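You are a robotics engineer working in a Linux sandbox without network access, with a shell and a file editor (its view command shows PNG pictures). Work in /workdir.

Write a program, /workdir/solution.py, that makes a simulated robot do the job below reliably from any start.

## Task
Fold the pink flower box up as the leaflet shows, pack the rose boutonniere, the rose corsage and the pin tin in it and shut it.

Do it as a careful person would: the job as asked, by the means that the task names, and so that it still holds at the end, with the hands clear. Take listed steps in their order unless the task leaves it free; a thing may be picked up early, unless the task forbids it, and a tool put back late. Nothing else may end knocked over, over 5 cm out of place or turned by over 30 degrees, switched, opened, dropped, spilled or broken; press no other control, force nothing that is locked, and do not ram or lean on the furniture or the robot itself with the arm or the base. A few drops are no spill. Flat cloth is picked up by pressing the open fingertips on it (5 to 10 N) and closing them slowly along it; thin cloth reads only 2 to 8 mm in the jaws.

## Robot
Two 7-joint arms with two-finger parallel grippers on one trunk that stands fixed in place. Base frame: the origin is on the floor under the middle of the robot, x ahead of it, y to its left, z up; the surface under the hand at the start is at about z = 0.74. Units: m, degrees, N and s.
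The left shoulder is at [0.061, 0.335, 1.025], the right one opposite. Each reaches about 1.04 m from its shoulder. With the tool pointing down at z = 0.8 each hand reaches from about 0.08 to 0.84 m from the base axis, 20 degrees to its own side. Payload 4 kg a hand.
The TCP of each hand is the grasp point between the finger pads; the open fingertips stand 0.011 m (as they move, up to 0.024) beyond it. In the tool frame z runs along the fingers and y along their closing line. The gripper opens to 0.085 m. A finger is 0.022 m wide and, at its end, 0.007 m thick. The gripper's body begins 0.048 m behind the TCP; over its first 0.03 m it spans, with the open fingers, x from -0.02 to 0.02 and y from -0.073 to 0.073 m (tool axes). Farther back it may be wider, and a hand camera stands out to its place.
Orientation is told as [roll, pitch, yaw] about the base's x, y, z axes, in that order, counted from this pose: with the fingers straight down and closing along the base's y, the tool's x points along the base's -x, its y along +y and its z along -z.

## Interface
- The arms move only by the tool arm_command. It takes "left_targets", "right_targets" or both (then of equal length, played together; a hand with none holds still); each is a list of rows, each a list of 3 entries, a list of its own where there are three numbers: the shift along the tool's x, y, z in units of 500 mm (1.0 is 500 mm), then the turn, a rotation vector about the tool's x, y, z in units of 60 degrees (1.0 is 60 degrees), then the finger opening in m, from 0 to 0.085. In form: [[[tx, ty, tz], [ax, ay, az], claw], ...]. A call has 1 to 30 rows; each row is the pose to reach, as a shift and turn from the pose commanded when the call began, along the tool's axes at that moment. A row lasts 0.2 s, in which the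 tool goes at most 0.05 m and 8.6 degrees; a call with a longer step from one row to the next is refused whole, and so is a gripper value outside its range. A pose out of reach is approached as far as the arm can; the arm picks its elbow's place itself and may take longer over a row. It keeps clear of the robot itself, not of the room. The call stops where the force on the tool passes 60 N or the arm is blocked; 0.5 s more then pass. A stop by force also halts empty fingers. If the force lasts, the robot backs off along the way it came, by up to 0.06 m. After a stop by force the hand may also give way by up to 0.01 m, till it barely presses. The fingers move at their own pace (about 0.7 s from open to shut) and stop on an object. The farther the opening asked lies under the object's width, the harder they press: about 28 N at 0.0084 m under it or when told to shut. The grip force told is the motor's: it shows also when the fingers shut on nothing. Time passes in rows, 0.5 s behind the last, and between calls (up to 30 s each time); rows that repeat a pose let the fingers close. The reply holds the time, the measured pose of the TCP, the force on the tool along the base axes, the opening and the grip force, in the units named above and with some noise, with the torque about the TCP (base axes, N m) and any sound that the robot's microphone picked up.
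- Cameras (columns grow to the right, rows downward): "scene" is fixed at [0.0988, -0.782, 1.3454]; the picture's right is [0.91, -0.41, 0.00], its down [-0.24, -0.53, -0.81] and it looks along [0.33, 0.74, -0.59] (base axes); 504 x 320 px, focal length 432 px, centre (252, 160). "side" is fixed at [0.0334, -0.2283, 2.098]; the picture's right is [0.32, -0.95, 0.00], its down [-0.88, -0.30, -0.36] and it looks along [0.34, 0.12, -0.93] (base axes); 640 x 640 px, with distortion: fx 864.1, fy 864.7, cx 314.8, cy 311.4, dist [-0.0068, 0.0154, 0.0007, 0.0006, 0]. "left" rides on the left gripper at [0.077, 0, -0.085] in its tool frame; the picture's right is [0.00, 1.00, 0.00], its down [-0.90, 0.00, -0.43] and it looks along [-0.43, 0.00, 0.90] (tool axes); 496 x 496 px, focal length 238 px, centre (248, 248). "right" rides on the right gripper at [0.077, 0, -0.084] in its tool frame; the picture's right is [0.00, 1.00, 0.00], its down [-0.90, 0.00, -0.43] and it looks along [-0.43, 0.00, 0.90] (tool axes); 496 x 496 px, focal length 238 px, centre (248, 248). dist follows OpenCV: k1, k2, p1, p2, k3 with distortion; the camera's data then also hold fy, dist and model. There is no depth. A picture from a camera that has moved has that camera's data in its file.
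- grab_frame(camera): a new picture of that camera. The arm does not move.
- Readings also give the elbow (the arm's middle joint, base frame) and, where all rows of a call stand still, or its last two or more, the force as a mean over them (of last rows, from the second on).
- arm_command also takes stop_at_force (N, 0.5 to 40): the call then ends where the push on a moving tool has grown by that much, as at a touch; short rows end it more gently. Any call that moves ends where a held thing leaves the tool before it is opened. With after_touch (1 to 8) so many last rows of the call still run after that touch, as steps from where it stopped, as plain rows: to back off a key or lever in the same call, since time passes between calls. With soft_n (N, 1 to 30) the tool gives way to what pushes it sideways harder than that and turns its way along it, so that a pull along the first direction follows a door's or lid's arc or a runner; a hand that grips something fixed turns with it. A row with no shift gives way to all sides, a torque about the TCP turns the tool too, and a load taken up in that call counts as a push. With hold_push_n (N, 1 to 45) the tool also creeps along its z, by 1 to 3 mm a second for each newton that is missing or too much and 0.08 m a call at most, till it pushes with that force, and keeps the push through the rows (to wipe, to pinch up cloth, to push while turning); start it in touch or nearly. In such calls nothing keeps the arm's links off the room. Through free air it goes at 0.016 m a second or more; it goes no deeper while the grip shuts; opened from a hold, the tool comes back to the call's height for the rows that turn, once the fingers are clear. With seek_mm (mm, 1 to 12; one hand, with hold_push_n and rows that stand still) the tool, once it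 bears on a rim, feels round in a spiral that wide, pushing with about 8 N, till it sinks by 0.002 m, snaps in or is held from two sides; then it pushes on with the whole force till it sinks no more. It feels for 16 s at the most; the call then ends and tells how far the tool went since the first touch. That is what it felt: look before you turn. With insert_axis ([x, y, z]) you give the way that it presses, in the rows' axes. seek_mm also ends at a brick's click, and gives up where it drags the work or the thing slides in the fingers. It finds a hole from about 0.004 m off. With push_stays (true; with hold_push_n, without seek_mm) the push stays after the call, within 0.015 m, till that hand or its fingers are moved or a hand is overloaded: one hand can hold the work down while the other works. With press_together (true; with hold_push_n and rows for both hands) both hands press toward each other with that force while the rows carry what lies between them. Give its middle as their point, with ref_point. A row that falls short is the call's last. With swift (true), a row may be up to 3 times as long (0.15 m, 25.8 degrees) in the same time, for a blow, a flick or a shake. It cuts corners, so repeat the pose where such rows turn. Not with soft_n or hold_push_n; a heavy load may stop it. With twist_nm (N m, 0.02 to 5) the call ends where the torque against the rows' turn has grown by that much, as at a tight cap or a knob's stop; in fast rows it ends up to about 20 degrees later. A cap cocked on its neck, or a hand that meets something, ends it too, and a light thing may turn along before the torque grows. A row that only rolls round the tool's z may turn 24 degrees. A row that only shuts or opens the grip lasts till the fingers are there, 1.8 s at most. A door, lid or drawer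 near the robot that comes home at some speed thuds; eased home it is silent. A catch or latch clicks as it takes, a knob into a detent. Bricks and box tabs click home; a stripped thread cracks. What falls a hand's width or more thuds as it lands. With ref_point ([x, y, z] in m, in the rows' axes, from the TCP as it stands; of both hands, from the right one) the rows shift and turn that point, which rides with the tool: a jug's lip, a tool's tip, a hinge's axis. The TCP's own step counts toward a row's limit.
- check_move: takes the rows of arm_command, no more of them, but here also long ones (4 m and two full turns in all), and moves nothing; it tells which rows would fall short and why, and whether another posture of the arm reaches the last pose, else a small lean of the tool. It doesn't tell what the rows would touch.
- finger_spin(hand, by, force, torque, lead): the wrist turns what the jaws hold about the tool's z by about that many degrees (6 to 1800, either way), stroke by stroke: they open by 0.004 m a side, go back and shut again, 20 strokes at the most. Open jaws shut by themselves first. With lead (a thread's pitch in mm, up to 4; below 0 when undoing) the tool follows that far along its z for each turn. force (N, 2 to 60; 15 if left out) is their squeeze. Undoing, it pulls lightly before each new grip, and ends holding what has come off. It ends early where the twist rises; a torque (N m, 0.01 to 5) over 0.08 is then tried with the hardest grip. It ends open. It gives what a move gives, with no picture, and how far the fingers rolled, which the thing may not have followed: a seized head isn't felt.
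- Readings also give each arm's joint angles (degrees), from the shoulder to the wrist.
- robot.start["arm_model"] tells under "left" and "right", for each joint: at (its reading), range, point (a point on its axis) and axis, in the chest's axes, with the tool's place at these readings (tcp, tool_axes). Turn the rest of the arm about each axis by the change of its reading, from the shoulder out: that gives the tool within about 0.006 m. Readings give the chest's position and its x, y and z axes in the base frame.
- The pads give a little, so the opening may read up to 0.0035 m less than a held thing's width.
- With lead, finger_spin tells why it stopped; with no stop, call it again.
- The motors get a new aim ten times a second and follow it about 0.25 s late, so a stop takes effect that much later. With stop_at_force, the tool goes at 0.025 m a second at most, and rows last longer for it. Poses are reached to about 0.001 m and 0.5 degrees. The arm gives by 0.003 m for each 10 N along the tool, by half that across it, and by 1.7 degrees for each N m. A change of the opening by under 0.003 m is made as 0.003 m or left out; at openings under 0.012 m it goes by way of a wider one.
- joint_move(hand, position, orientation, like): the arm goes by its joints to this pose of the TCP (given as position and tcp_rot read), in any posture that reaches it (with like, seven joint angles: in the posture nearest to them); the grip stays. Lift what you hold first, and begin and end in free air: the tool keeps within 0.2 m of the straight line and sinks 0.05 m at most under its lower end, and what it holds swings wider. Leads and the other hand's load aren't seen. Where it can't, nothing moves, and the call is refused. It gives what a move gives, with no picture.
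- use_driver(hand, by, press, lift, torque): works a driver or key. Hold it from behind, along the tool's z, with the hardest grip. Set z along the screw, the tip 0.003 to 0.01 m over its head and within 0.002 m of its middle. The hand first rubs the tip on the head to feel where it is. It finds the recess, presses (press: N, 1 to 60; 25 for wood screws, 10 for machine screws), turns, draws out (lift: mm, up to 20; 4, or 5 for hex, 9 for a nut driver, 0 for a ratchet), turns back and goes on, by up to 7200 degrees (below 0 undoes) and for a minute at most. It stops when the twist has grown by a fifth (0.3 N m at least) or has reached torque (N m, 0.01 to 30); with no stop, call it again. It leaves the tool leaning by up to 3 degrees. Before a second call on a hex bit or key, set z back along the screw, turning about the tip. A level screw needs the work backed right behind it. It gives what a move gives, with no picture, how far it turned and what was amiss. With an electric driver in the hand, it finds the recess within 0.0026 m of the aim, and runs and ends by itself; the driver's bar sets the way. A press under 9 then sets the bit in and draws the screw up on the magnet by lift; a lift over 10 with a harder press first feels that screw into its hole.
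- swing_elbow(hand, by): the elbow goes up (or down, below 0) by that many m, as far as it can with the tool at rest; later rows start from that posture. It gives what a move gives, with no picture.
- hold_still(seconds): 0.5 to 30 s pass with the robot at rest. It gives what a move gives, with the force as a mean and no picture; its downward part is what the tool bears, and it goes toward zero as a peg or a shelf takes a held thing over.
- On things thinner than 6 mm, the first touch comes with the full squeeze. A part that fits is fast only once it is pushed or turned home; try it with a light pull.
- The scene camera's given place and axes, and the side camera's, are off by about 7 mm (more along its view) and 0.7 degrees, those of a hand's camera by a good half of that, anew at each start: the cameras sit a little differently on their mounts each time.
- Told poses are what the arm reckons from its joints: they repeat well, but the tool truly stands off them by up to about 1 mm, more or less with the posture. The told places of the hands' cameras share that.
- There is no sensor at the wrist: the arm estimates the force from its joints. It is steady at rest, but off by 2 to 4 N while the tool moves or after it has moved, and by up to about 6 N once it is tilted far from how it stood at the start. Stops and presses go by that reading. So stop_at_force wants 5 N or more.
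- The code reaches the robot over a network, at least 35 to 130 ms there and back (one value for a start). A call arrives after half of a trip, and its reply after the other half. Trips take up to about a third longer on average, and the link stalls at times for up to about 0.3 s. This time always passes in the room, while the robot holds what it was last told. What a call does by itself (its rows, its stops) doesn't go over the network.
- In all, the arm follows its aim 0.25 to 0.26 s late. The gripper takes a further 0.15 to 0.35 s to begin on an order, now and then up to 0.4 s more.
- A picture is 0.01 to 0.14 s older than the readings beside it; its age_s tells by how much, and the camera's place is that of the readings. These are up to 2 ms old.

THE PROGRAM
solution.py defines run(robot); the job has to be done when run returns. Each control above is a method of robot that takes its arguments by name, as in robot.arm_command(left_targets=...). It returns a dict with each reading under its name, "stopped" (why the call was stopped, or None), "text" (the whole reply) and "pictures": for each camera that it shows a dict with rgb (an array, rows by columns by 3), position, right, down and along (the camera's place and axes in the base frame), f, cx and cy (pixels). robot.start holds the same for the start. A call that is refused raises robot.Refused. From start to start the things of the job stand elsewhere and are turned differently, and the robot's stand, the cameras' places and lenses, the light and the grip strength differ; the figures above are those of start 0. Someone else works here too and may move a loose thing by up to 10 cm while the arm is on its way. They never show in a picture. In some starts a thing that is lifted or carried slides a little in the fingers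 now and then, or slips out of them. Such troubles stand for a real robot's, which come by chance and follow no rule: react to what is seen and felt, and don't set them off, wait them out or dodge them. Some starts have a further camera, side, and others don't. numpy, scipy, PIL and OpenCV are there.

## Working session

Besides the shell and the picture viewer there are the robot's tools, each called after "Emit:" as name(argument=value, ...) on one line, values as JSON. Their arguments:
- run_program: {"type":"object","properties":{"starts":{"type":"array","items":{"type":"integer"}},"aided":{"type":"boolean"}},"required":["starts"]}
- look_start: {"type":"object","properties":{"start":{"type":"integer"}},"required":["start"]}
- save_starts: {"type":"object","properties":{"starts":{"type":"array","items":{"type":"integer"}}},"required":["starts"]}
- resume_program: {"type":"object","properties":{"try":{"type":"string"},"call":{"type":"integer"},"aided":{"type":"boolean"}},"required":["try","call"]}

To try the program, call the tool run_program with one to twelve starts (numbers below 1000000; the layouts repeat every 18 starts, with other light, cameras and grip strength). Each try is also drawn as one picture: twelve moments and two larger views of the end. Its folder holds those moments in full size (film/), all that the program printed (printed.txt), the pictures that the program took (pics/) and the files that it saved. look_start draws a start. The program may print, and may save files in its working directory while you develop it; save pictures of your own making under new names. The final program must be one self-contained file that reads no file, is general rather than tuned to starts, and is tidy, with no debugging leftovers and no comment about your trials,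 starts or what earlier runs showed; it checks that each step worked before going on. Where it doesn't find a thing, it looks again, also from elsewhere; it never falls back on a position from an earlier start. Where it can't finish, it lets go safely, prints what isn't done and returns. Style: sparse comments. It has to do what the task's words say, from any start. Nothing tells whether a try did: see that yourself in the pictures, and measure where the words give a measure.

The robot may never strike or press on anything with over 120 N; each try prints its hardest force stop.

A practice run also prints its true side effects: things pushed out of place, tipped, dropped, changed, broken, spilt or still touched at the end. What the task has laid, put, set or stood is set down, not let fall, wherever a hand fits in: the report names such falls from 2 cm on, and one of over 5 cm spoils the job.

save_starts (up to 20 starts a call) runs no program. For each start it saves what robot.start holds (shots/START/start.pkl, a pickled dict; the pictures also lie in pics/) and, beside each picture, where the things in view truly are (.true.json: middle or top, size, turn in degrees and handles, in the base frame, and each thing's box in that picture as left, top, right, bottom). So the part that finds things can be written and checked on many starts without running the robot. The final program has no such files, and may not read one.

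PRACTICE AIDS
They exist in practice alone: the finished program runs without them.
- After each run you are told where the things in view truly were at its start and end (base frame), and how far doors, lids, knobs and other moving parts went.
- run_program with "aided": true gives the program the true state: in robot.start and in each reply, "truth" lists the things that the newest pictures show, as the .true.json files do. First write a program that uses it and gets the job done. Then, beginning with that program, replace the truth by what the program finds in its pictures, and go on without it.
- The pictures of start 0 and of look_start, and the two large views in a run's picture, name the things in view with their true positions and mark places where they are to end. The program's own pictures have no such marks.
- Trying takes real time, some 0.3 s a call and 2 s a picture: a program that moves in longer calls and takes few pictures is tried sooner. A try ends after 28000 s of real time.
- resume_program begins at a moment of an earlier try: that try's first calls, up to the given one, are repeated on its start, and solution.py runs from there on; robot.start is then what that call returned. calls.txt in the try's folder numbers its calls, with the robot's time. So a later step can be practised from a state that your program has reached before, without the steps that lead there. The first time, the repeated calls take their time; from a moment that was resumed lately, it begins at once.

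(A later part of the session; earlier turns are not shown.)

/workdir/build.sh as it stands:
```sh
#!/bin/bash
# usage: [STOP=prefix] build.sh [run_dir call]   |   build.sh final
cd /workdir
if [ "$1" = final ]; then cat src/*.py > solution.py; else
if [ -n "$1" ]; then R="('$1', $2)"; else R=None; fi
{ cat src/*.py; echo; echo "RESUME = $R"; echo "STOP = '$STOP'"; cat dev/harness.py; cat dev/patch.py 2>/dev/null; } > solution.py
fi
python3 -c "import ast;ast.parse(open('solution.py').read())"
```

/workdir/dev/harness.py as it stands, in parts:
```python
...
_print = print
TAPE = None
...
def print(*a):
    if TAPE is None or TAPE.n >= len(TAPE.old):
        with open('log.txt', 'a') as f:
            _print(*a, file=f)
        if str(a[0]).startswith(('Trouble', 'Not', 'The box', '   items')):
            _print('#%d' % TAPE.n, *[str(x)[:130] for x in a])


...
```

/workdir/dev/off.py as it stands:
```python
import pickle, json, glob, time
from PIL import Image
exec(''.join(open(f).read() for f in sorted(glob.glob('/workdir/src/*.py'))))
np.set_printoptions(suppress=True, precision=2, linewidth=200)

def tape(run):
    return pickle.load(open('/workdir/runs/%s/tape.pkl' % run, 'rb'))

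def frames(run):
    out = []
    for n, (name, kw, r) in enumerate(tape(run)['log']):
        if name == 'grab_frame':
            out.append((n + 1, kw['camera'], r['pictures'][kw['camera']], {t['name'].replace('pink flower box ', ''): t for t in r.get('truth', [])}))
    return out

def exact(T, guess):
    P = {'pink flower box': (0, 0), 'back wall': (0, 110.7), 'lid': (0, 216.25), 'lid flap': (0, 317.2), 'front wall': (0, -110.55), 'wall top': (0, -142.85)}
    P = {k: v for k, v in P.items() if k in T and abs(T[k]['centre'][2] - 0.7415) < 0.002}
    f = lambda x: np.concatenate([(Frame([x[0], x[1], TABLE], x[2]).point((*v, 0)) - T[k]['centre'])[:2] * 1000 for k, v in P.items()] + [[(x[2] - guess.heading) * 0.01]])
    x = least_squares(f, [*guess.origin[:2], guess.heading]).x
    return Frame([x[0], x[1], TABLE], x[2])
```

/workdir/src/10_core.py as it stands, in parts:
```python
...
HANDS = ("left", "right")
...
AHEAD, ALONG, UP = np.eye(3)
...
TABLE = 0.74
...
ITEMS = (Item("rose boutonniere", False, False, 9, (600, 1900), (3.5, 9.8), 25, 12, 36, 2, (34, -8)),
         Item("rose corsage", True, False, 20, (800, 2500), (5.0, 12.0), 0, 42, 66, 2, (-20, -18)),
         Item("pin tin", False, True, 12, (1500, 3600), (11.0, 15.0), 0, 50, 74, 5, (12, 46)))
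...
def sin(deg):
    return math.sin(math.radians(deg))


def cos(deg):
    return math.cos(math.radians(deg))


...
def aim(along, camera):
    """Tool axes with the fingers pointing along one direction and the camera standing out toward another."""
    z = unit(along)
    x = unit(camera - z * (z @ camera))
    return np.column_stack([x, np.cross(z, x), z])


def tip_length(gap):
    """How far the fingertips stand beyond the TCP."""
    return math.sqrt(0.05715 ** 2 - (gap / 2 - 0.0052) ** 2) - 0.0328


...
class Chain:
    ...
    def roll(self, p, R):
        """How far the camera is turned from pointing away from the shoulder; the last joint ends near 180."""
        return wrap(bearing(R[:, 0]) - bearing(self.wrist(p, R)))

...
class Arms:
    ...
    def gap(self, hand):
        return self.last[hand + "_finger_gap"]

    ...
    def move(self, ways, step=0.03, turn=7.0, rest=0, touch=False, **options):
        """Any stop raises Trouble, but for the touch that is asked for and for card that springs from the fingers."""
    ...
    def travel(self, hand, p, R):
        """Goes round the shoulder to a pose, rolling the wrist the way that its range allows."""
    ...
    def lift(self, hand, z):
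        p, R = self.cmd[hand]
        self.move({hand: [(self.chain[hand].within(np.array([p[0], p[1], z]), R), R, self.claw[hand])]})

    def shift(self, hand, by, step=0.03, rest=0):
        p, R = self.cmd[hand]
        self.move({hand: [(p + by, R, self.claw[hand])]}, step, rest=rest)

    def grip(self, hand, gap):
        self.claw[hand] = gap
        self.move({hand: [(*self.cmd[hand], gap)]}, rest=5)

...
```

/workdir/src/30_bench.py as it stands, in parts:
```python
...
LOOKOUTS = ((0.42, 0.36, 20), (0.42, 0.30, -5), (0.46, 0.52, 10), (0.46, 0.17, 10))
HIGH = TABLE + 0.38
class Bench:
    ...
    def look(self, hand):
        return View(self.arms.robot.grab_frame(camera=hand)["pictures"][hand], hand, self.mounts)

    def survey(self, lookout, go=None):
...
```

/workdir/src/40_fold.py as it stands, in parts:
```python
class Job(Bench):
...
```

Emit:
run_program(starts=[4,22,40,58,76,94], aided=true)

```text
start 4: the program ran to its end; ended at 64 s after 32 calls; force stops 0; side effects: boutonniere broken; picture: runs/042_start4/film.png
truly, at the start (base frame, m): pink flower box middle [0.4, -0.045, 0.741], turned -1.0 degrees; rose boutonniere middle [0.478, -0.348, 0.753], turned 6.0 degrees; pink flower box inside top [0.4, -0.044, 0.743], turned -1.0 degrees; rose corsage middle [0.573, 0.391, 0.755], turned 154.0 degrees; pin tin middle [0.27, -0.434, 0.75], turned -97.0 degrees; pink flower box back wall middle [0.403, 0.065, 0.741], turned to -0.0 degrees (shut 90.0, open 0.0); pink flower box right back ear middle [0.518, 0.059, 0.741], turned to 0.0 degrees (shut 90.0, open 0.0); pink flower box lid middle [0.406, 0.171, 0.741], turned to 0.0 degrees (shut 90.0, open 0.0); pink flower box right lid wing middle [0.51, 0.172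, 0.741], turned to 0.0 degrees (shut 90.0, open 0.0); pink flower box right side middle [0.516, -0.048, 0.741], turned to -0.0 degrees (shut 90.0, open 0.0); pink flower box inner wall middle [0.396, -0.22, 0.741], turned to -0.0 degrees (shut 90.0, open 0.0); flower box leaflet middle [0.719, 0.076, 0.873], turned -93.0 degrees; pink flower box left back ear middle [0.288, 0.065, 0.741], turned to 0.0 degrees (shut 90.0, open 0.0); pink flower box wall top middle [0.397, -0.188, 0.741], turned to -0.0 degrees (shut 90.0, open 0.0); pink flower box left lid wing middle [0.301, 0.177, 0.741], turned to 0.0 degrees (shut 90.0, open 0.0); pink flower box left side middle [0.285, -0.042, 0.741], turned to -0.0 degrees (shut 90.0, open 0.0)
truly, at the end (base frame, m): pink flower box middle [0.4, -0.045, 0.741], turned -1.0 degrees; rose boutonniere middle [0.484, -0.347, 0.753], turned 6.0 degrees; pink flower box inside top [0.4, -0.044, 0.743], turned -1.0 degrees; rose corsage middle [0.573, 0.391, 0.755], turned 154.0 degrees; pin tin middle [0.27, -0.434, 0.75], turned -97.0 degrees; pink flower box inner wall middle [0.396, -0.22, 0.741], turned to -0.0 degrees (shut 90.0, open 0.0); pink flower box wall top middle [0.397, -0.188, 0.741], turned to -0.0 degrees (shut 90.0, open 0.0); pink flower box right front ear middle [0.513, -0.156, 0.741], turned to -0.0 degrees (shut 90.0, open 0.0); pink flower box lid flap middle [0.408, 0.272, 0.741], turned to 0.0 degrees (shut 90.0, open 0.0); pink flower box front wall middle [0.397, -0.156, 0.741], turned to -0.0 degrees (shut 90.0, open 0.0); pink flower box right lid wing middle [0.51, 0.172, 0.741], turned to 0.0 degrees (shut 90.0, open 0.0); pink flower box left front ear middle [0.282, -0.15, 0.741], turned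 to -0.0 degrees (shut 90.0, open 0.0); pink flower box lid middle [0.406, 0.171, 0.741], turned to 0.0 degrees (shut 90.0, open 0.0); pink flower box right side middle [0.516, -0.048, 0.741], turned to -0.0 degrees (shut 90.0, open 0.0); flower box leaflet middle [0.719, 0.076, 0.873], turned -93.0 degrees; pink flower box right back ear middle [0.518, 0.059, 0.741], turned to 0.0 degrees (shut 90.0, open 0.0)
truly, parts that move: pink flower box back wall turns from 90 (shut) to 0 (open) degrees: -0 at the start, -0 to -0 on the way, -0 at the end; pink flower box right back ear turns from 90 (shut) to 0 (open) degrees: 0 at the start, 0 to 0 on the way, 0 at the end; pink flower box lid turns from 90 (shut) to 0 (open) degrees: 0 at the start, 0 to 0 on the way, 0 at the end; pink flower box right lid wing turns from 90 (shut) to 0 (open) degrees: 0 at the start, 0 to 0 on the way, 0 at the end; pink flower box right side turns from 90 (shut) to 0 (open) degrees: -0 at the start, -0 to -0 on the way, -0 at the end; pink flower box inner wall turns from 90 (shut) to 0 (open) degrees: -0 at the start, -0 to -0 on the way, -0 at the end; pink flower box left back ear turns from 90 (shut) to 0 (open) degrees: 0 at the start, 0 to 0 on the way, 0 at the end; pink flower box wall top turns from 90 (shut) to 0 (open) degrees: -0 at the start, -0 to -0 on the way, -0 at the end
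/workdir/runs/042_start4
rose boutonniere -10.5 9 gap/force (9.6, 20.6) 9.6 [0.484, -0.347, 0.813] 3
   after [0.484, -0.347, 0.753] 3
rose corsage 0 9 gap/force (37.6, 12.7) 37.6 [0.573, 0.391, 0.815] 0
   after [0.573, 0.391, 0.755] 0
#32 The box is folded, packed and shut.

start 22: the program ran to its end; ended at 64 s after 33 calls; force stops 0; side effects: boutonniere broken; picture: runs/042_start22/film.png
truly, at the start (base frame, m): pink flower box middle [0.4, -0.046, 0.741], turned -1.0 degrees; rose boutonniere middle [0.478, -0.348, 0.753], turned 6.0 degrees; pink flower box inside top [0.4, -0.044, 0.743], turned -1.0 degrees; rose corsage middle [0.573, 0.391, 0.755], turned 154.0 degrees; pin tin middle [0.27, -0.434, 0.75], turned -97.0 degrees; pink flower box inner wall middle [0.396, -0.221, 0.741], turned to -0.0 degrees (shut 90.0, open 0.0); pink flower box back wall middle [0.403, 0.065, 0.741], turned to -0.0 degrees (shut 90.0, open 0.0); pink flower box right back ear middle [0.518, 0.059, 0.741], turned to 0.0 degrees (shut 90.0, open 0.0); pink flower box lid middle [0.406, 0.171, 0.741], turned to 0.0 degrees (shut 90.0, open 0.0); pink flower box wall top middle [0.396, -0.189, 0.741], turned to -0.0 degrees (shut 90.0, open 0.0); pink flower box right lid wing middle [0.51, 0.171, 0.741], turned to 0.0 degrees (shut 90.0, open 0.0); pink flower box right front ear middle [0.513, -0.156, 0.741], turned to -0.0 degrees (shut 90.0, open 0.0); pink flower box front wall middle [0.397, -0.156, 0.741], turned to -0.0 degrees (shut 90.0, open 0.0); flower box leaflet middle [0.719, 0.076, 0.873], turned -93.0 degrees; pink flower box right side middle [0.516, -0.049, 0.741], turned to -0.0 degrees (shut 90.0, open 0.0); pink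 flower box left back ear middle [0.288, 0.065, 0.741], turned to 0.0 degrees (shut 90.0, open 0.0)
truly, at the end (base frame, m): pink flower box middle [0.4, -0.046, 0.741], turned -1.0 degrees; rose boutonniere middle [0.479, -0.348, 0.753], turned 5.0 degrees; pink flower box inside top [0.4, -0.044, 0.743], turned -1.0 degrees; rose corsage middle [0.65, 0.337, 0.755], turned 162.0 degrees; pin tin middle [0.27, -0.434, 0.75], turned -97.0 degrees; pink flower box inner wall middle [0.396, -0.221, 0.741], turned to -0.0 degrees (shut 90.0, open 0.0); pink flower box wall top middle [0.396, -0.189, 0.741], turned to -0.0 degrees (shut 90.0, open 0.0); pink flower box right front ear middle [0.513, -0.156, 0.741], turned to -0.0 degrees (shut 90.0, open 0.0); pink flower box lid flap middle [0.408, 0.271, 0.741], turned to 0.0 degrees (shut 90.0, open 0.0); pink flower box front wall middle [0.397, -0.156, 0.741], turned to -0.0 degrees (shut 90.0, open 0.0); pink flower box right lid wing middle [0.51, 0.171, 0.741], turned to 0.0 degrees (shut 90.0, open 0.0); pink flower box left front ear middle [0.282, -0.15, 0.741], turned to -0.0 degrees (shut 90.0, open 0.0); pink flower box lid middle [0.406, 0.171, 0.741], turned to 0.0 degrees (shut 90.0, open 0.0); pink flower box right side middle [0.516, -0.049, 0.741], turned to -0.0 degrees (shut 90.0, open 0.0); flower box leaflet middle [0.719, 0.076, 0.873], turned -93.0 degrees; pink flower box right back ear middle [0.518, 0.059, 0.741], turned to 0.0 degrees (shut 90.0, open 0.0)
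truly, parts that move: pink flower box inner wall turns from 90 (shut) to 0 (open) degrees: -0 at the start, -0 to -0 on the way, -0 at the end; pink flower box back wall turns from 90 (shut) to 0 (open) degrees: -0 at the start, -0 to -0 on the way, -0 at the end; pink flower box right back ear turns from 90 (shut) to 0 (open) degrees: 0 at the start, 0 to 0 on the way, 0 at the end; pink flower box lid turns from 90 (shut) to 0 (open) degrees: 0 at the start, 0 to 0 on the way, 0 at the end; pink flower box wall top turns from 90 (shut) to 0 (open) degrees: -0 at the start, -0 to -0 on the way, -0 at the end; pink flower box right lid wing turns from 90 (shut) to 0 (open) degrees: 0 at the start, 0 to 0 on the way, 0 at the end; pink flower box right front ear turns from 90 (shut) to 0 (open) degrees: -0 at the start, -0 to -0 on the way, -0 at the end; pink flower box front wall turns from 90 (shut) to 0 (open) degrees: -0 at the start, -0 to -0 on the way, -0 at the end
/workdir/runs/042_start22
rose boutonniere -10.5 2.5 gap/force (10.0, 2.1) 10.0 [0.479, -0.351, 0.812] 2
   after [0.479, -0.348, 0.753] 3
rose corsage 5 9 gap/force (33.2, 0.0) 33.2 [0.65, 0.337, 0.755] 0
   after [0.65, 0.337, 0.755] 0
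#33 The box is folded, packed and shut.

start 40: the program ran to its end; ended at 59 s after 32 calls; force stops 0; side effects: boutonniere broken; corsage broken; picture: runs/042_start40/film.png
truly, at the start (base frame, m): pink flower box middle [0.4, -0.045, 0.741], turned -1.0 degrees; rose boutonniere middle [0.478, -0.348, 0.753], turned 6.0 degrees; pink flower box inside top [0.4, -0.044, 0.743], turned -1.0 degrees; rose corsage middle [0.573, 0.391, 0.755], turned 154.0 degrees; pin tin middle [0.27, -0.434, 0.75], turned -97.0 degrees; pink flower box back wall middle [0.403, 0.065, 0.741], turned to -0.0 degrees (shut 90.0, open 0.0); pink flower box right back ear middle [0.518, 0.059, 0.741], turned to 0.0 degrees (shut 90.0, open 0.0); pink flower box lid middle [0.406, 0.171, 0.741], turned to 0.0 degrees (shut 90.0, open 0.0); pink flower box right lid wing middle [0.51, 0.172, 0.741], turned to 0.0 degrees (shut 90.0, open 0.0); pink flower box right side middle [0.516, -0.048, 0.741], turned to -0.0 degrees (shut 90.0, open 0.0); pink flower box left back ear middle [0.288, 0.065, 0.741], turned to 0.0 degrees (shut 90.0, open 0.0); flower box leaflet middle [0.719, 0.076, 0.873], turned -93.0 degrees; pink flower box left lid wing middle [0.301, 0.177, 0.741], turned to 0.0 degrees (shut 90.0, open 0.0); pink flower box lid flap middle [0.408, 0.272, 0.741], turned to 0.0 degrees (shut 90.0, open 0.0); pink flower box left side middle [0.285, -0.042, 0.741], turned to -0.0 degrees (shut 90.0, open 0.0); pink flower box inner wall middle [0.396, -0.22, 0.741], turned to -0.0 degrees (shut 90.0, open 0.0)
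truly, at the end (base frame, m): pink flower box middle [0.4, -0.045, 0.741], turned -1.0 degrees; rose boutonniere middle [0.478, -0.348, 0.753], turned 6.0 degrees; pink flower box inside top [0.4, -0.044, 0.743], turned -1.0 degrees; rose corsage middle [0.574, 0.389, 0.755], turned 155.0 degrees; pin tin middle [0.27, -0.434, 0.75], turned -97.0 degrees; pink flower box inner wall middle [0.396, -0.22, 0.741], turned to -0.0 degrees (shut 90.0, open 0.0); pink flower box wall top middle [0.397, -0.188, 0.741], turned to -0.0 degrees (shut 90.0, open 0.0); pink flower box lid flap middle [0.408, 0.272, 0.741], turned to 0.0 degrees (shut 90.0, open 0.0); pink flower box right front ear middle [0.513, -0.156, 0.741], turned to -0.0 degrees (shut 90.0, open 0.0); pink flower box front wall middle [0.397, -0.156, 0.741], turned to -0.0 degrees (shut 90.0, open 0.0); pink flower box right lid wing middle [0.51, 0.172, 0.741], turned to 0.0 degrees (shut 90.0, open 0.0); pink flower box left front ear middle [0.282, -0.15, 0.741], turned to -0.0 degrees (shut 90.0, open 0.0); pink flower box lid middle [0.406, 0.171, 0.741], turned to 0.0 degrees (shut 90.0, open 0.0); pink flower box right side middle [0.516, -0.048, 0.741], turned to -0.0 degrees (shut 90.0, open 0.0); flower box leaflet middle [0.719, 0.076, 0.873], turned -93.0 degrees; pink flower box right back ear middle [0.518, 0.059, 0.741], turned to 0.0 degrees (shut 90.0, open 0.0)
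truly, parts that move: pink flower box back wall turns from 90 (shut) to 0 (open) degrees: -0 at the start, -0 to -0 on the way, -0 at the end; pink flower box right back ear turns from 90 (shut) to 0 (open) degrees: 0 at the start, 0 to 0 on the way, 0 at the end; pink flower box lid turns from 90 (shut) to 0 (open) degrees: 0 at the start, 0 to 0 on the way, 0 at the end; pink flower box right lid wing turns from 90 (shut) to 0 (open) degrees: 0 at the start, 0 to 0 on the way, 0 at the end; pink flower box right side turns from 90 (shut) to 0 (open) degrees: -0 at the start, -0 to -0 on the way, -0 at the end; pink flower box left back ear turns from 90 (shut) to 0 (open) degrees: 0 at the start, 0 to 0 on the way, 0 at the end; pink flower box left lid wing turns from 90 (shut) to 0 (open) degrees: 0 at the start, 0 to 0 on the way, 0 at the end; pink flower box lid flap turns from 90 (shut) to 0 (open) degrees: 0 at the start, 0 to 0 on the way, 0 at the end
/workdir/runs/042_start40
rose boutonniere -21.5 9 gap/force (8.9, 22.9) 8.4 [0.478, -0.348, 0.813] 2
   after [0.478, -0.348, 0.753] 3
rose corsage 9 9 gap/force (37.199999999999996, 15.3) 37.199999999999996 [0.574, 0.389, 0.814] 0
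   after [0.574, 0.389, 0.755] 0
#32 The box is folded, packed and shut.

start 58: the program ran to its end; ended at 61 s after 33 calls; force stops 0; side effects: boutonniere broken; picture: runs/042_start58/film.png
truly, at the start (base frame, m): pink flower box middle [0.4, -0.046, 0.741], turned -1.0 degrees; rose boutonniere middle [0.478, -0.348, 0.753], turned 6.0 degrees; pink flower box inside top [0.4, -0.044, 0.743], turned -1.0 degrees; rose corsage middle [0.573, 0.391, 0.755], turned 154.0 degrees; pin tin middle [0.27, -0.434, 0.75], turned -97.0 degrees; pink flower box inner wall middle [0.396, -0.221, 0.741], turned to -0.0 degrees (shut 90.0, open 0.0); pink flower box back wall middle [0.403, 0.065, 0.741], turned to -0.0 degrees (shut 90.0, open 0.0); pink flower box lid middle [0.406, 0.171, 0.741], turned to 0.0 degrees (shut 90.0, open 0.0); pink flower box right lid wing middle [0.51, 0.171, 0.741], turned to 0.0 degrees (shut 90.0, open 0.0); pink flower box right back ear middle [0.518, 0.059, 0.741], turned to 0.0 degrees (shut 90.0, open 0.0); pink flower box right front ear middle [0.513, -0.156, 0.741], turned to -0.0 degrees (shut 90.0, open 0.0); pink flower box wall top middle [0.396, -0.189, 0.741], turned to -0.0 degrees (shut 90.0, open 0.0); pink flower box front wall middle [0.397, -0.156, 0.741], turned to -0.0 degrees (shut 90.0, open 0.0); pink flower box left lid wing middle [0.302, 0.177, 0.741], turned to 0.0 degrees (shut 90.0, open 0.0); pink flower box lid flap middle [0.408, 0.271, 0.741], turned to 0.0 degrees (shut 90.0, open 0.0); flower box leaflet middle [0.719, 0.076, 0.873], turned -93.0 degrees
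truly, at the end (base frame, m): pink flower box middle [0.4, -0.046, 0.741], turned -1.0 degrees; rose boutonniere middle [0.478, -0.349, 0.753], turned 6.0 degrees; pink flower box inside top [0.4, -0.044, 0.743], turned -1.0 degrees; rose corsage middle [0.574, 0.39, 0.755], turned 155.0 degrees; pin tin middle [0.27, -0.434, 0.75], turned -97.0 degrees; pink flower box inner wall middle [0.396, -0.221, 0.741], turned to -0.0 degrees (shut 90.0, open 0.0); pink flower box wall top middle [0.396, -0.189, 0.741], turned to -0.0 degrees (shut 90.0, open 0.0); pink flower box lid flap middle [0.408, 0.271, 0.741], turned to 0.0 degrees (shut 90.0, open 0.0); pink flower box right front ear middle [0.513, -0.156, 0.741], turned to -0.0 degrees (shut 90.0, open 0.0); pink flower box front wall middle [0.397, -0.156, 0.741], turned to -0.0 degrees (shut 90.0, open 0.0); pink flower box right lid wing middle [0.51, 0.171, 0.741], turned to 0.0 degrees (shut 90.0, open 0.0); pink flower box left front ear middle [0.282, -0.15, 0.741], turned to -0.0 degrees (shut 90.0, open 0.0); pink flower box lid middle [0.406, 0.171, 0.741], turned to 0.0 degrees (shut 90.0, open 0.0); pink flower box right side middle [0.516, -0.049, 0.741], turned to -0.0 degrees (shut 90.0, open 0.0); flower box leaflet middle [0.719, 0.076, 0.873], turned -93.0 degrees; pink flower box right back ear middle [0.518, 0.059, 0.741], turned to 0.0 degrees (shut 90.0, open 0.0)
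truly, parts that move: pink flower box inner wall turns from 90 (shut) to 0 (open) degrees: -0 at the start, -0 to -0 on the way, -0 at the end; pink flower box back wall turns from 90 (shut) to 0 (open) degrees: -0 at the start, -0 to -0 on the way, -0 at the end; pink flower box lid turns from 90 (shut) to 0 (open) degrees: 0 at the start, 0 to 0 on the way, 0 at the end; pink flower box right lid wing turns from 90 (shut) to 0 (open) degrees: 0 at the start, 0 to 0 on the way, 0 at the end; pink flower box right back ear turns from 90 (shut) to 0 (open) degrees: 0 at the start, 0 to 0 on the way, 0 at the end; pink flower box right front ear turns from 90 (shut) to 0 (open) degrees: -0 at the start, -0 to -0 on the way, -0 at the end; pink flower box wall top turns from 90 (shut) to 0 (open) degrees: -0 at the start, -0 to -0 on the way, -0 at the end; pink flower box front wall turns from 90 (shut) to 0 (open) degrees: -0 at the start, -0 to -0 on the way, -0 at the end
/workdir/runs/042_start58
rose boutonniere -21.5 2.5 gap/force (10.5, 0.6) 10.5 [0.479, -0.348, 0.811] 8
   after [0.478, -0.349, 0.753] 3
rose corsage 9 2.5 gap/force (42.0, 6.2) 42.0 [0.574, 0.39, 0.814] 0
   after [0.574, 0.39, 0.755] 0
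#33 The box is folded, packed and shut.

start 76: the program ran to its end; ended at 61 s after 32 calls; force stops 0; side effects: corsage broken; corsage is still touched; picture: runs/042_start76/film.png
truly, at the start (base frame, m): pink flower box middle [0.4, -0.045, 0.741], turned -1.0 degrees; rose boutonniere middle [0.478, -0.348, 0.753], turned 6.0 degrees; pink flower box inside top [0.4, -0.044, 0.743], turned -1.0 degrees; rose corsage middle [0.573, 0.391, 0.755], turned 154.0 degrees; pin tin middle [0.27, -0.434, 0.75], turned -97.0 degrees; flower box leaflet middle [0.719, 0.076, 0.873], turned -93.0 degrees; pink flower box right back ear middle [0.518, 0.059, 0.741], turned to 0.0 degrees (shut 90.0, open 0.0); pink flower box right lid wing middle [0.51, 0.172, 0.741], turned to 0.0 degrees (shut 90.0, open 0.0); pink flower box right side middle [0.516, -0.048, 0.741], turned to -0.0 degrees (shut 90.0, open 0.0); pink flower box back wall middle [0.403, 0.065, 0.741], turned to -0.0 degrees (shut 90.0, open 0.0); pink flower box lid middle [0.406, 0.171, 0.741], turned to 0.0 degrees (shut 90.0, open 0.0); pink flower box inner wall middle [0.396, -0.22, 0.741], turned to -0.0 degrees (shut 90.0, open 0.0); pink flower box wall top middle [0.397, -0.188, 0.741], turned to -0.0 degrees (shut 90.0, open 0.0); pink flower box right front ear middle [0.513, -0.156, 0.741], turned to -0.0 degrees (shut 90.0, open 0.0); pink flower box lid flap middle [0.408, 0.272, 0.741], turned to 0.0 degrees (shut 90.0, open 0.0); pink flower box left back ear middle [0.288, 0.065, 0.741], turned to 0.0 degrees (shut 90.0, open 0.0)
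truly, at the end (base frame, m): pink flower box middle [0.4, -0.045, 0.741], turned -1.0 degrees; rose boutonniere middle [0.479, -0.348, 0.753], turned 6.0 degrees; pink flower box inside top [0.4, -0.044, 0.743], turned -1.0 degrees; rose corsage middle [0.576, 0.399, 0.857], turned 156.0 degrees; pin tin middle [0.27, -0.434, 0.75], turned -97.0 degrees; pink flower box inner wall middle [0.396, -0.22, 0.741], turned to -0.0 degrees (shut 90.0, open 0.0); pink flower box wall top middle [0.397, -0.188, 0.741], turned to -0.0 degrees (shut 90.0, open 0.0); pink flower box right front ear middle [0.513, -0.156, 0.741], turned to -0.0 degrees (shut 90.0, open 0.0); pink flower box lid flap middle [0.408, 0.272, 0.741], turned to 0.0 degrees (shut 90.0, open 0.0); pink flower box front wall middle [0.397, -0.156, 0.741], turned to -0.0 degrees (shut 90.0, open 0.0); pink flower box right lid wing middle [0.51, 0.172, 0.741], turned to 0.0 degrees (shut 90.0, open 0.0); pink flower box left front ear middle [0.282, -0.15, 0.741], turned to -0.0 degrees (shut 90.0, open 0.0); pink flower box lid middle [0.406, 0.171, 0.741], turned to 0.0 degrees (shut 90.0, open 0.0); pink flower box right side middle [0.516, -0.048, 0.741], turned to -0.0 degrees (shut 90.0, open 0.0); flower box leaflet middle [0.719, 0.076, 0.873], turned -93.0 degrees; pink flower box right back ear middle [0.518, 0.059, 0.741], turned to 0.0 degrees (shut 90.0, open 0.0)
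truly, parts that move: pink flower box right back ear turns from 90 (shut) to 0 (open) degrees: 0 at the start, 0 to 0 on the way, 0 at the end; pink flower box right lid wing turns from 90 (shut) to 0 (open) degrees: 0 at the start, 0 to 0 on the way, 0 at the end; pink flower box right side turns from 90 (shut) to 0 (open) degrees: -0 at the start, -0 to -0 on the way, -0 at the end; pink flower box back wall turns from 90 (shut) to 0 (open) degrees: -0 at the start, -0 to -0 on the way, -0 at the end; pink flower box lid turns from 90 (shut) to 0 (open) degrees: 0 at the start, 0 to 0 on the way, 0 at the end; pink flower box inner wall turns from 90 (shut) to 0 (open) degrees: -0 at the start, -0 to -0 on the way, -0 at the end; pink flower box wall top turns from 90 (shut) to 0 (open) degrees: -0 at the start, -0 to -0 on the way, -0 at the end; pink flower box right front ear turns from 90 (shut) to 0 (open) degrees: -0 at the start, -0 to -0 on the way, -0 at the end
/workdir/runs/042_start76
rose boutonniere -15.5 9 gap/force (10.6, 15.8) 10.6 [0.479, -0.348, 0.813] 2
   after [0.479, -0.348, 0.753] 3
rose corsage 0 20 gap/force (34.0, 30.9) 34.7 [0.572, 0.391, 0.814] 6
   after [0.576, 0.399, 0.857] 6
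#32 The box is folded, packed and shut.

start 94: the program ran to its end; ended at 60 s after 32 calls; force stops 0; side effects: boutonniere broken; picture: runs/042_start94/film.png
truly, at the start (base frame, m): pink flower box middle [0.4, -0.045, 0.741], turned -1.0 degrees; rose boutonniere middle [0.478, -0.348, 0.753], turned 6.0 degrees; pink flower box inside top [0.4, -0.044, 0.743], turned -1.0 degrees; rose corsage middle [0.573, 0.391, 0.755], turned 154.0 degrees; pin tin middle [0.27, -0.434, 0.75], turned -97.0 degrees; pink flower box inner wall middle [0.396, -0.22, 0.741], turned to -0.0 degrees (shut 90.0, open 0.0); pink flower box back wall middle [0.403, 0.065, 0.741], turned to -0.0 degrees (shut 90.0, open 0.0); pink flower box right back ear middle [0.518, 0.059, 0.741], turned to 0.0 degrees (shut 90.0, open 0.0); pink flower box right front ear middle [0.513, -0.156, 0.741], turned to -0.0 degrees (shut 90.0, open 0.0); pink flower box wall top middle [0.397, -0.188, 0.741], turned to -0.0 degrees (shut 90.0, open 0.0); pink flower box lid middle [0.406, 0.171, 0.741], turned to 0.0 degrees (shut 90.0, open 0.0); pink flower box right lid wing middle [0.51, 0.172, 0.741], turned to 0.0 degrees (shut 90.0, open 0.0); pink flower box right side middle [0.516, -0.048, 0.741], turned to -0.0 degrees (shut 90.0, open 0.0); pink flower box front wall middle [0.397, -0.156, 0.741], turned to -0.0 degrees (shut 90.0, open 0.0); flower box leaflet middle [0.719, 0.076, 0.873], turned -93.0 degrees; pink flower box left back ear middle [0.288, 0.065, 0.741], turned to 0.0 degrees (shut 90.0, open 0.0)
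truly, at the end (base frame, m): pink flower box middle [0.4, -0.045, 0.741], turned -1.0 degrees; rose boutonniere middle [0.478, -0.348, 0.753], turned 6.0 degrees; pink flower box inside top [0.4, -0.044, 0.743], turned -1.0 degrees; rose corsage middle [0.573, 0.391, 0.755], turned 156.0 degrees; pin tin middle [0.27, -0.434, 0.75], turned -97.0 degrees; pink flower box inner wall middle [0.396, -0.22, 0.741], turned to -0.0 degrees (shut 90.0, open 0.0); pink flower box wall top middle [0.397, -0.188, 0.741], turned to -0.0 degrees (shut 90.0, open 0.0); pink flower box lid flap middle [0.408, 0.272, 0.741], turned to 0.0 degrees (shut 90.0, open 0.0); pink flower box right front ear middle [0.513, -0.156, 0.741], turned to -0.0 degrees (shut 90.0, open 0.0); pink flower box front wall middle [0.397, -0.156, 0.741], turned to -0.0 degrees (shut 90.0, open 0.0); pink flower box right lid wing middle [0.51, 0.172, 0.741], turned to 0.0 degrees (shut 90.0, open 0.0); pink flower box left front ear middle [0.282, -0.15, 0.741], turned to -0.0 degrees (shut 90.0, open 0.0); pink flower box lid middle [0.406, 0.171, 0.741], turned to 0.0 degrees (shut 90.0, open 0.0); pink flower box right side middle [0.516, -0.048, 0.741], turned to -0.0 degrees (shut 90.0, open 0.0); flower box leaflet middle [0.719, 0.076, 0.873], turned -93.0 degrees; pink flower box right back ear middle [0.518, 0.059, 0.741], turned to 0.0 degrees (shut 90.0, open 0.0)
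truly, parts that move: pink flower box inner wall turns from 90 (shut) to 0 (open) degrees: -0 at the start, -0 to -0 on the way, -0 at the end; pink flower box back wall turns from 90 (shut) to 0 (open) degrees: -0 at the start, -0 to -0 on the way, -0 at the end; pink flower box right back ear turns from 90 (shut) to 0 (open) degrees: 0 at the start, 0 to 0 on the way, 0 at the end; pink flower box right front ear turns from 90 (shut) to 0 (open) degrees: -0 at the start, -0 to -0 on the way, -0 at the end; pink flower box wall top turns from 90 (shut) to 0 (open) degrees: -0 at the start, -0 to -0 on the way, -0 at the end; pink flower box lid turns from 90 (shut) to 0 (open) degrees: 0 at the start, 0 to 0 on the way, 0 at the end; pink flower box right lid wing turns from 90 (shut) to 0 (open) degrees: 0 at the start, 0 to 0 on the way, 0 at the end; pink flower box right side turns from 90 (shut) to 0 (open) degrees: -0 at the start, -0 to -0 on the way, -0 at the end
/workdir/runs/042_start94
rose boutonniere -18.5 12 gap/force (5.8, 40.8) 5.0 [0.478, -0.348, 0.813] 2
   after [0.478, -0.348, 0.753] 3
rose corsage 3 9 gap/force (36.4, 15.2) 36.4 [0.573, 0.391, 0.814] 1
   after [0.573, 0.391, 0.755] 0
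#32 The box is folded, packed and shut.
```

```bash
cd /workdir; cat runs/042_start58/log.txt; python3 - <<'E'
exec(open('dev/off.py').read())
for s in (58,76,94):
    d=tape('042_start%d'%s)
    for n,(name,kw,r) in enumerate(d['log'],1):
        if 7<=n<=19:
            t=[t for t in r.get('truth',[]) if 'bouton' in t['name']]
            if name=='grab_frame': print(n,t)
            else: print(n,name,r['t'],r['right_position'],r['right_wrist_force'],r['right_finger_gap'],r['right_grasp_force'],[k for k in r if not k.startswith(('left','right','chest','t','pictures'))], r['stopped'])
    print()
print(d['log'][11][2]['text'])
E
```

```text
#0 t=0 exp
  #13 stopped in row 6 (right hand): the held thing left the tool; the commanded pose is now the measured one
The box is folded, packed and shut.
7 [{'name': 'rose boutonniere', 'centre': [0.478, -0.348, 0.753], 'size': [0.077, 0.053, 0.031], 'yaw': 6.0, 'tilt': 3, 'foot_top_z': [0.736, 0.771]}]
8 [{'name': 'rose boutonniere', 'centre': [0.478, -0.348, 0.753], 'size': [0.077, 0.053, 0.031], 'yaw': 6.0, 'tilt': 3, 'foot_top_z': [0.736, 0.771]}]
9 arm_command 27.2 [0.4199, -0.2996, 1.1198] [-0.5, 0.9, 1.3] 0.036 0.0 ['stopped'] None
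10 arm_command 29.6 [0.456, -0.3501, 0.8766] [-0.5, 0.6, 2.9] 0.036 0.0 ['stopped'] None
11 arm_command 30.8 [0.4558, -0.3502, 0.8064] [-0.4, 1.4, 0.6] 0.036 0.0 ['stopped'] None
12 arm_command 33.1 [0.4563, -0.3502, 0.7662] [-0.2, 0.6, 1.6] 0.036 0.1 ['stopped'] None
13 arm_command 35.5 [0.4563, -0.3502, 0.7663] [-0.2, 0.5, 1.6] 0.0115 0.4 ['stopped', 'stopped in row 6 (right hand)'] stopped in row 6 (right hand): the held thing left the tool; the commanded pose is now the measured one
14 arm_command 36.2 [0.4563, -0.3503, 0.7663] [-0.2, 0.5, 1.6] 0.0105 0.6 ['stopped'] None
15 [{'name': 'rose boutonniere', 'centre': [0.478, -0.348, 0.753], 'size': [0.077, 0.053, 0.031], 'yaw': 6.0, 'tilt': 3, 'foot_top_z': [0.736, 0.771]}]
16 arm_command 37.9 [0.457, -0.3495, 0.8263] [-0.8, -0.2, -0.6] 0.0105 1.2 ['stopped'] None
17 [{'name': 'rose boutonniere', 'centre': [0.479, -0.348, 0.811], 'size': [0.077, 0.053, 0.031], 'yaw': 6.0, 'tilt': 8, 'foot_top_z': [0.791, 0.832]}]
18 arm_command 39.6 [0.4565, -0.3504, 0.7665] [-0.8, 0.8, 2.0] 0.0105 0.6 ['stopped'] None
19 arm_command 41.8 [0.4565, -0.3504, 0.7665] [-0.7, 0.9, 1.7] 0.0225 0.0 ['stopped'] None

7 [{'name': 'rose boutonniere', 'centre': [0.478, -0.348, 0.753], 'size': [0.077, 0.053, 0.031], 'yaw': 6.0, 'tilt': 3, 'foot_top_z': [0.736, 0.771]}]
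8 [{'name': 'rose boutonniere', 'centre': [0.478, -0.348, 0.753], 'size': [0.077, 0.053, 0.031], 'yaw': 6.0, 'tilt': 3, 'foot_top_z': [0.736, 0.771]}]
9 arm_command 27.1 [0.4199, -0.2995, 1.1199] [0.1, -0.6, 0.9] 0.036 0.0 ['stopped'] None
10 arm_command 29.5 [0.4622, -0.3498, 0.8766] [-0.3, 0.2, 0.8] 0.036 0.0 ['stopped'] None
11 arm_command 30.6 [0.4631, -0.3497, 0.8064] [0.4, -1.2, 0.1] 0.036 0.0 ['stopped'] None
12 arm_command 33.0 [0.4621, -0.3496, 0.7661] [0.1, -0.5, 0.0] 0.036 0.0 ['stopped'] None
13 arm_command 35.2 [0.4622, -0.3496, 0.7664] [0.7, -0.4, 0.4] 0.0106 15.8 ['stopped'] None
14 [{'name': 'rose boutonniere', 'centre': [0.479, -0.348, 0.754], 'size': [0.077, 0.053, 0.031], 'yaw': 6.0, 'tilt': 3, 'foot_top_z': [0.736, 0.771]}]
15 arm_command 36.9 [0.4624, -0.3494, 0.8262] [0.3, -0.7, 0.5] 0.0106 16.1 ['stopped'] None
16 [{'name': 'rose boutonniere', 'centre': [0.479, -0.348, 0.813], 'size': [0.077, 0.053, 0.031], 'yaw': 6.0, 'tilt': 2, 'foot_top_z': [0.796, 0.83]}]
17 arm_command 38.5 [0.4626, -0.3496, 0.7666] [0.1, 0.2, -0.3] 0.0106 16.3 ['stopped'] None
18 arm_command 40.9 [0.4626, -0.3496, 0.7667] [0.0, 0.1, -0.8] 0.0221 0.0 ['stopped'] None
19 arm_command 42.3 [0.4624, -0.3496, 0.8672] [-0.3, -2.2, -1.4] 0.0221 0.0 ['stopped'] None

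7 [{'name': 'rose boutonniere', 'centre': [0.478, -0.348, 0.753], 'size': [0.077, 0.053, 0.031], 'yaw': 6.0, 'tilt': 3, 'foot_top_z': [0.736, 0.771]}]
8 [{'name': 'rose boutonniere', 'centre': [0.478, -0.348, 0.753], 'size': [0.077, 0.053, 0.031], 'yaw': 6.0, 'tilt': 3, 'foot_top_z': [0.736, 0.771]}]
9 arm_command 26.9 [0.4198, -0.3, 1.12] [0.3, -0.4, 1.5] 0.036 0.1 ['stopped'] None
10 arm_command 29.3 [0.4594, -0.35, 0.8762] [0.1, 0.9, 0.5] 0.036 0.0 ['stopped'] None
11 arm_command 30.5 [0.4595, -0.3503, 0.8059] [-1.1, 1.9, 0.4] 0.036 0.0 ['stopped'] None
12 arm_command 32.9 [0.46, -0.3502, 0.7665] [-0.4, 1.8, 0.6] 0.036 0.1 ['stopped'] None
13 arm_command 35.2 [0.4599, -0.3501, 0.7666] [-0.5, 1.8, 0.5] 0.0058 40.8 ['stopped'] None
14 [{'name': 'rose boutonniere', 'centre': [0.478, -0.348, 0.753], 'size': [0.077, 0.053, 0.031], 'yaw': 6.0, 'tilt': 2, 'foot_top_z': [0.736, 0.771]}]
15 arm_command 36.9 [0.4597, -0.3498, 0.8264] [-0.2, 1.6, -0.8] 0.005 40.4 ['stopped'] None
16 [{'name': 'rose boutonniere', 'centre': [0.478, -0.348, 0.813], 'size': [0.077, 0.053, 0.031], 'yaw': 6.0, 'tilt': 2, 'foot_top_z': [0.796, 0.831]}]
17 arm_command 38.5 [0.4594, -0.3504, 0.7664] [-1.2, -0.6, -0.5] 0.005 40.1 ['stopped'] None
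18 arm_command 40.7 [0.4594, -0.3504, 0.7664] [-1.2, -0.6, -0.3] 0.022 0.1 ['stopped'] None
19 arm_command 42.1 [0.4596, -0.3497, 0.8665] [-0.4, 1.6, -1.3] 0.022 0.0 ['stopped'] None

t: 32.9
left_position: [0.42, 0.3003, 1.1201]
left_tcp_rot: [0.1, -4.9, 180.0]
left_wrist_force: [-0.3, 0.6, 0.7]
left_torque: [0.13, 0.1, -0.11]
left_finger_gap: 0.0
left_grasp_force: 34.0
left_joint angles: [5.6, 10.0, 1.8, 81.9, -0.8, 93.0, -3.8]
left_elbow: [0.134, 0.3279, 1.4391]
right_position: [0.46, -0.3502, 0.7665]
right_tcp_rot: [-0.1, 0.1, -174.1]
right_wrist_force: [-0.4, 1.8, 0.6]
right_torque: [-0.11, 0.07, -0.12]
right_finger_gap: 0.036
right_grasp_force: 0.1
right_joint angles: [-2.9, 37.9, 0.4, 115.3, -0.8, 26.7, 9.7]
right_elbow: [0.318, -0.3479, 1.357]
right joints allow a turn about the tool's z of: [250.0, -230.0]
chest position: [-0.0001, -0.0, 1.0248]
chest axes: [[1.0, 0.0, 0.0], [0.0, 1.0, 0.0], [0.0, 0.0, 1.0]]
```

```bash
cd /workdir; cat > dev/patch.py <<'E'


def exp(job):
    A = job.arms
    k = int(os.getcwd().split('start')[-1]) // 18
    tail, end1, off, end2 = [(22, 12, 0, 41), (22, 11.5, 0, 40), (22, 11, 5, 40), (22, 10.5, 9, 39), (22, 9.5, 5, 38), (22, 11.2, 5, 41), (22, 8, 0, 42), (22, 12.4, 0, 37)][k % 8]
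    T = {t['name']: t for t in TAPE.start['truth']}
    for hand in HANDS:
        A.lift(hand, HIGH)
    job.survey(LOOKOUTS[1], A.swing)
    _print('shut force', [A.last[h + '_grasp_force'] for h in HANDS])
    for item, d, end in ((ITEMS[0], tail - 38.5, end1), (ITEMS[1], off, end2)):
        t = {**T, **TAPE.T}[item.name]
        axis = np.array([cos(t['yaw']), sin(t['yaw']), 0])
        spot = np.array([*t['centre'][:2], TABLE]) + axis * d / 1000
        hand = HANDS[int(spot[1] < 0)]
        R = min((aim(-UP, axis * e) for e in (1, -1)), key=lambda R: abs(A.chain[hand].roll(spot, R)))
        p = spot + UP * (0.002 + tip_length(item.width / 1000))
        A.grip(hand, item.approach / 1000)
        A.travel(hand, p + 0.11 * UP, R)
        A.move({hand: [(p + 0.04 * UP, R, A.claw[hand])]})
        A.move({hand: [(p, R, A.claw[hand])]}, rest=1, stop_at_force=9)
        g = []
        for c in (end + 6.4, end + 3.2, end):
            A.grip(hand, c / 1000)
            g.append('%.1f/%.1f' % (A.gap(hand) * 1000, A.last[hand + '_grasp_force']))
        A.shift(hand, 0.06 * UP, rest=3)
        job.look(hand)
        _print(item.name, d, end, *g, A.gap(hand) * 1000, TAPE.T[item.name]['centre'], TAPE.T[item.name]['tilt'])
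        A.shift(hand, -0.06 * UP, step=0.015, rest=1)
        A.grip(hand, (item.width + 10) / 1000)
        A.shift(hand, 0.1 * UP)


Job.steps = lambda self: [('exp', lambda: exp(self))]
E
./build.sh
```

```text
(no output)
```

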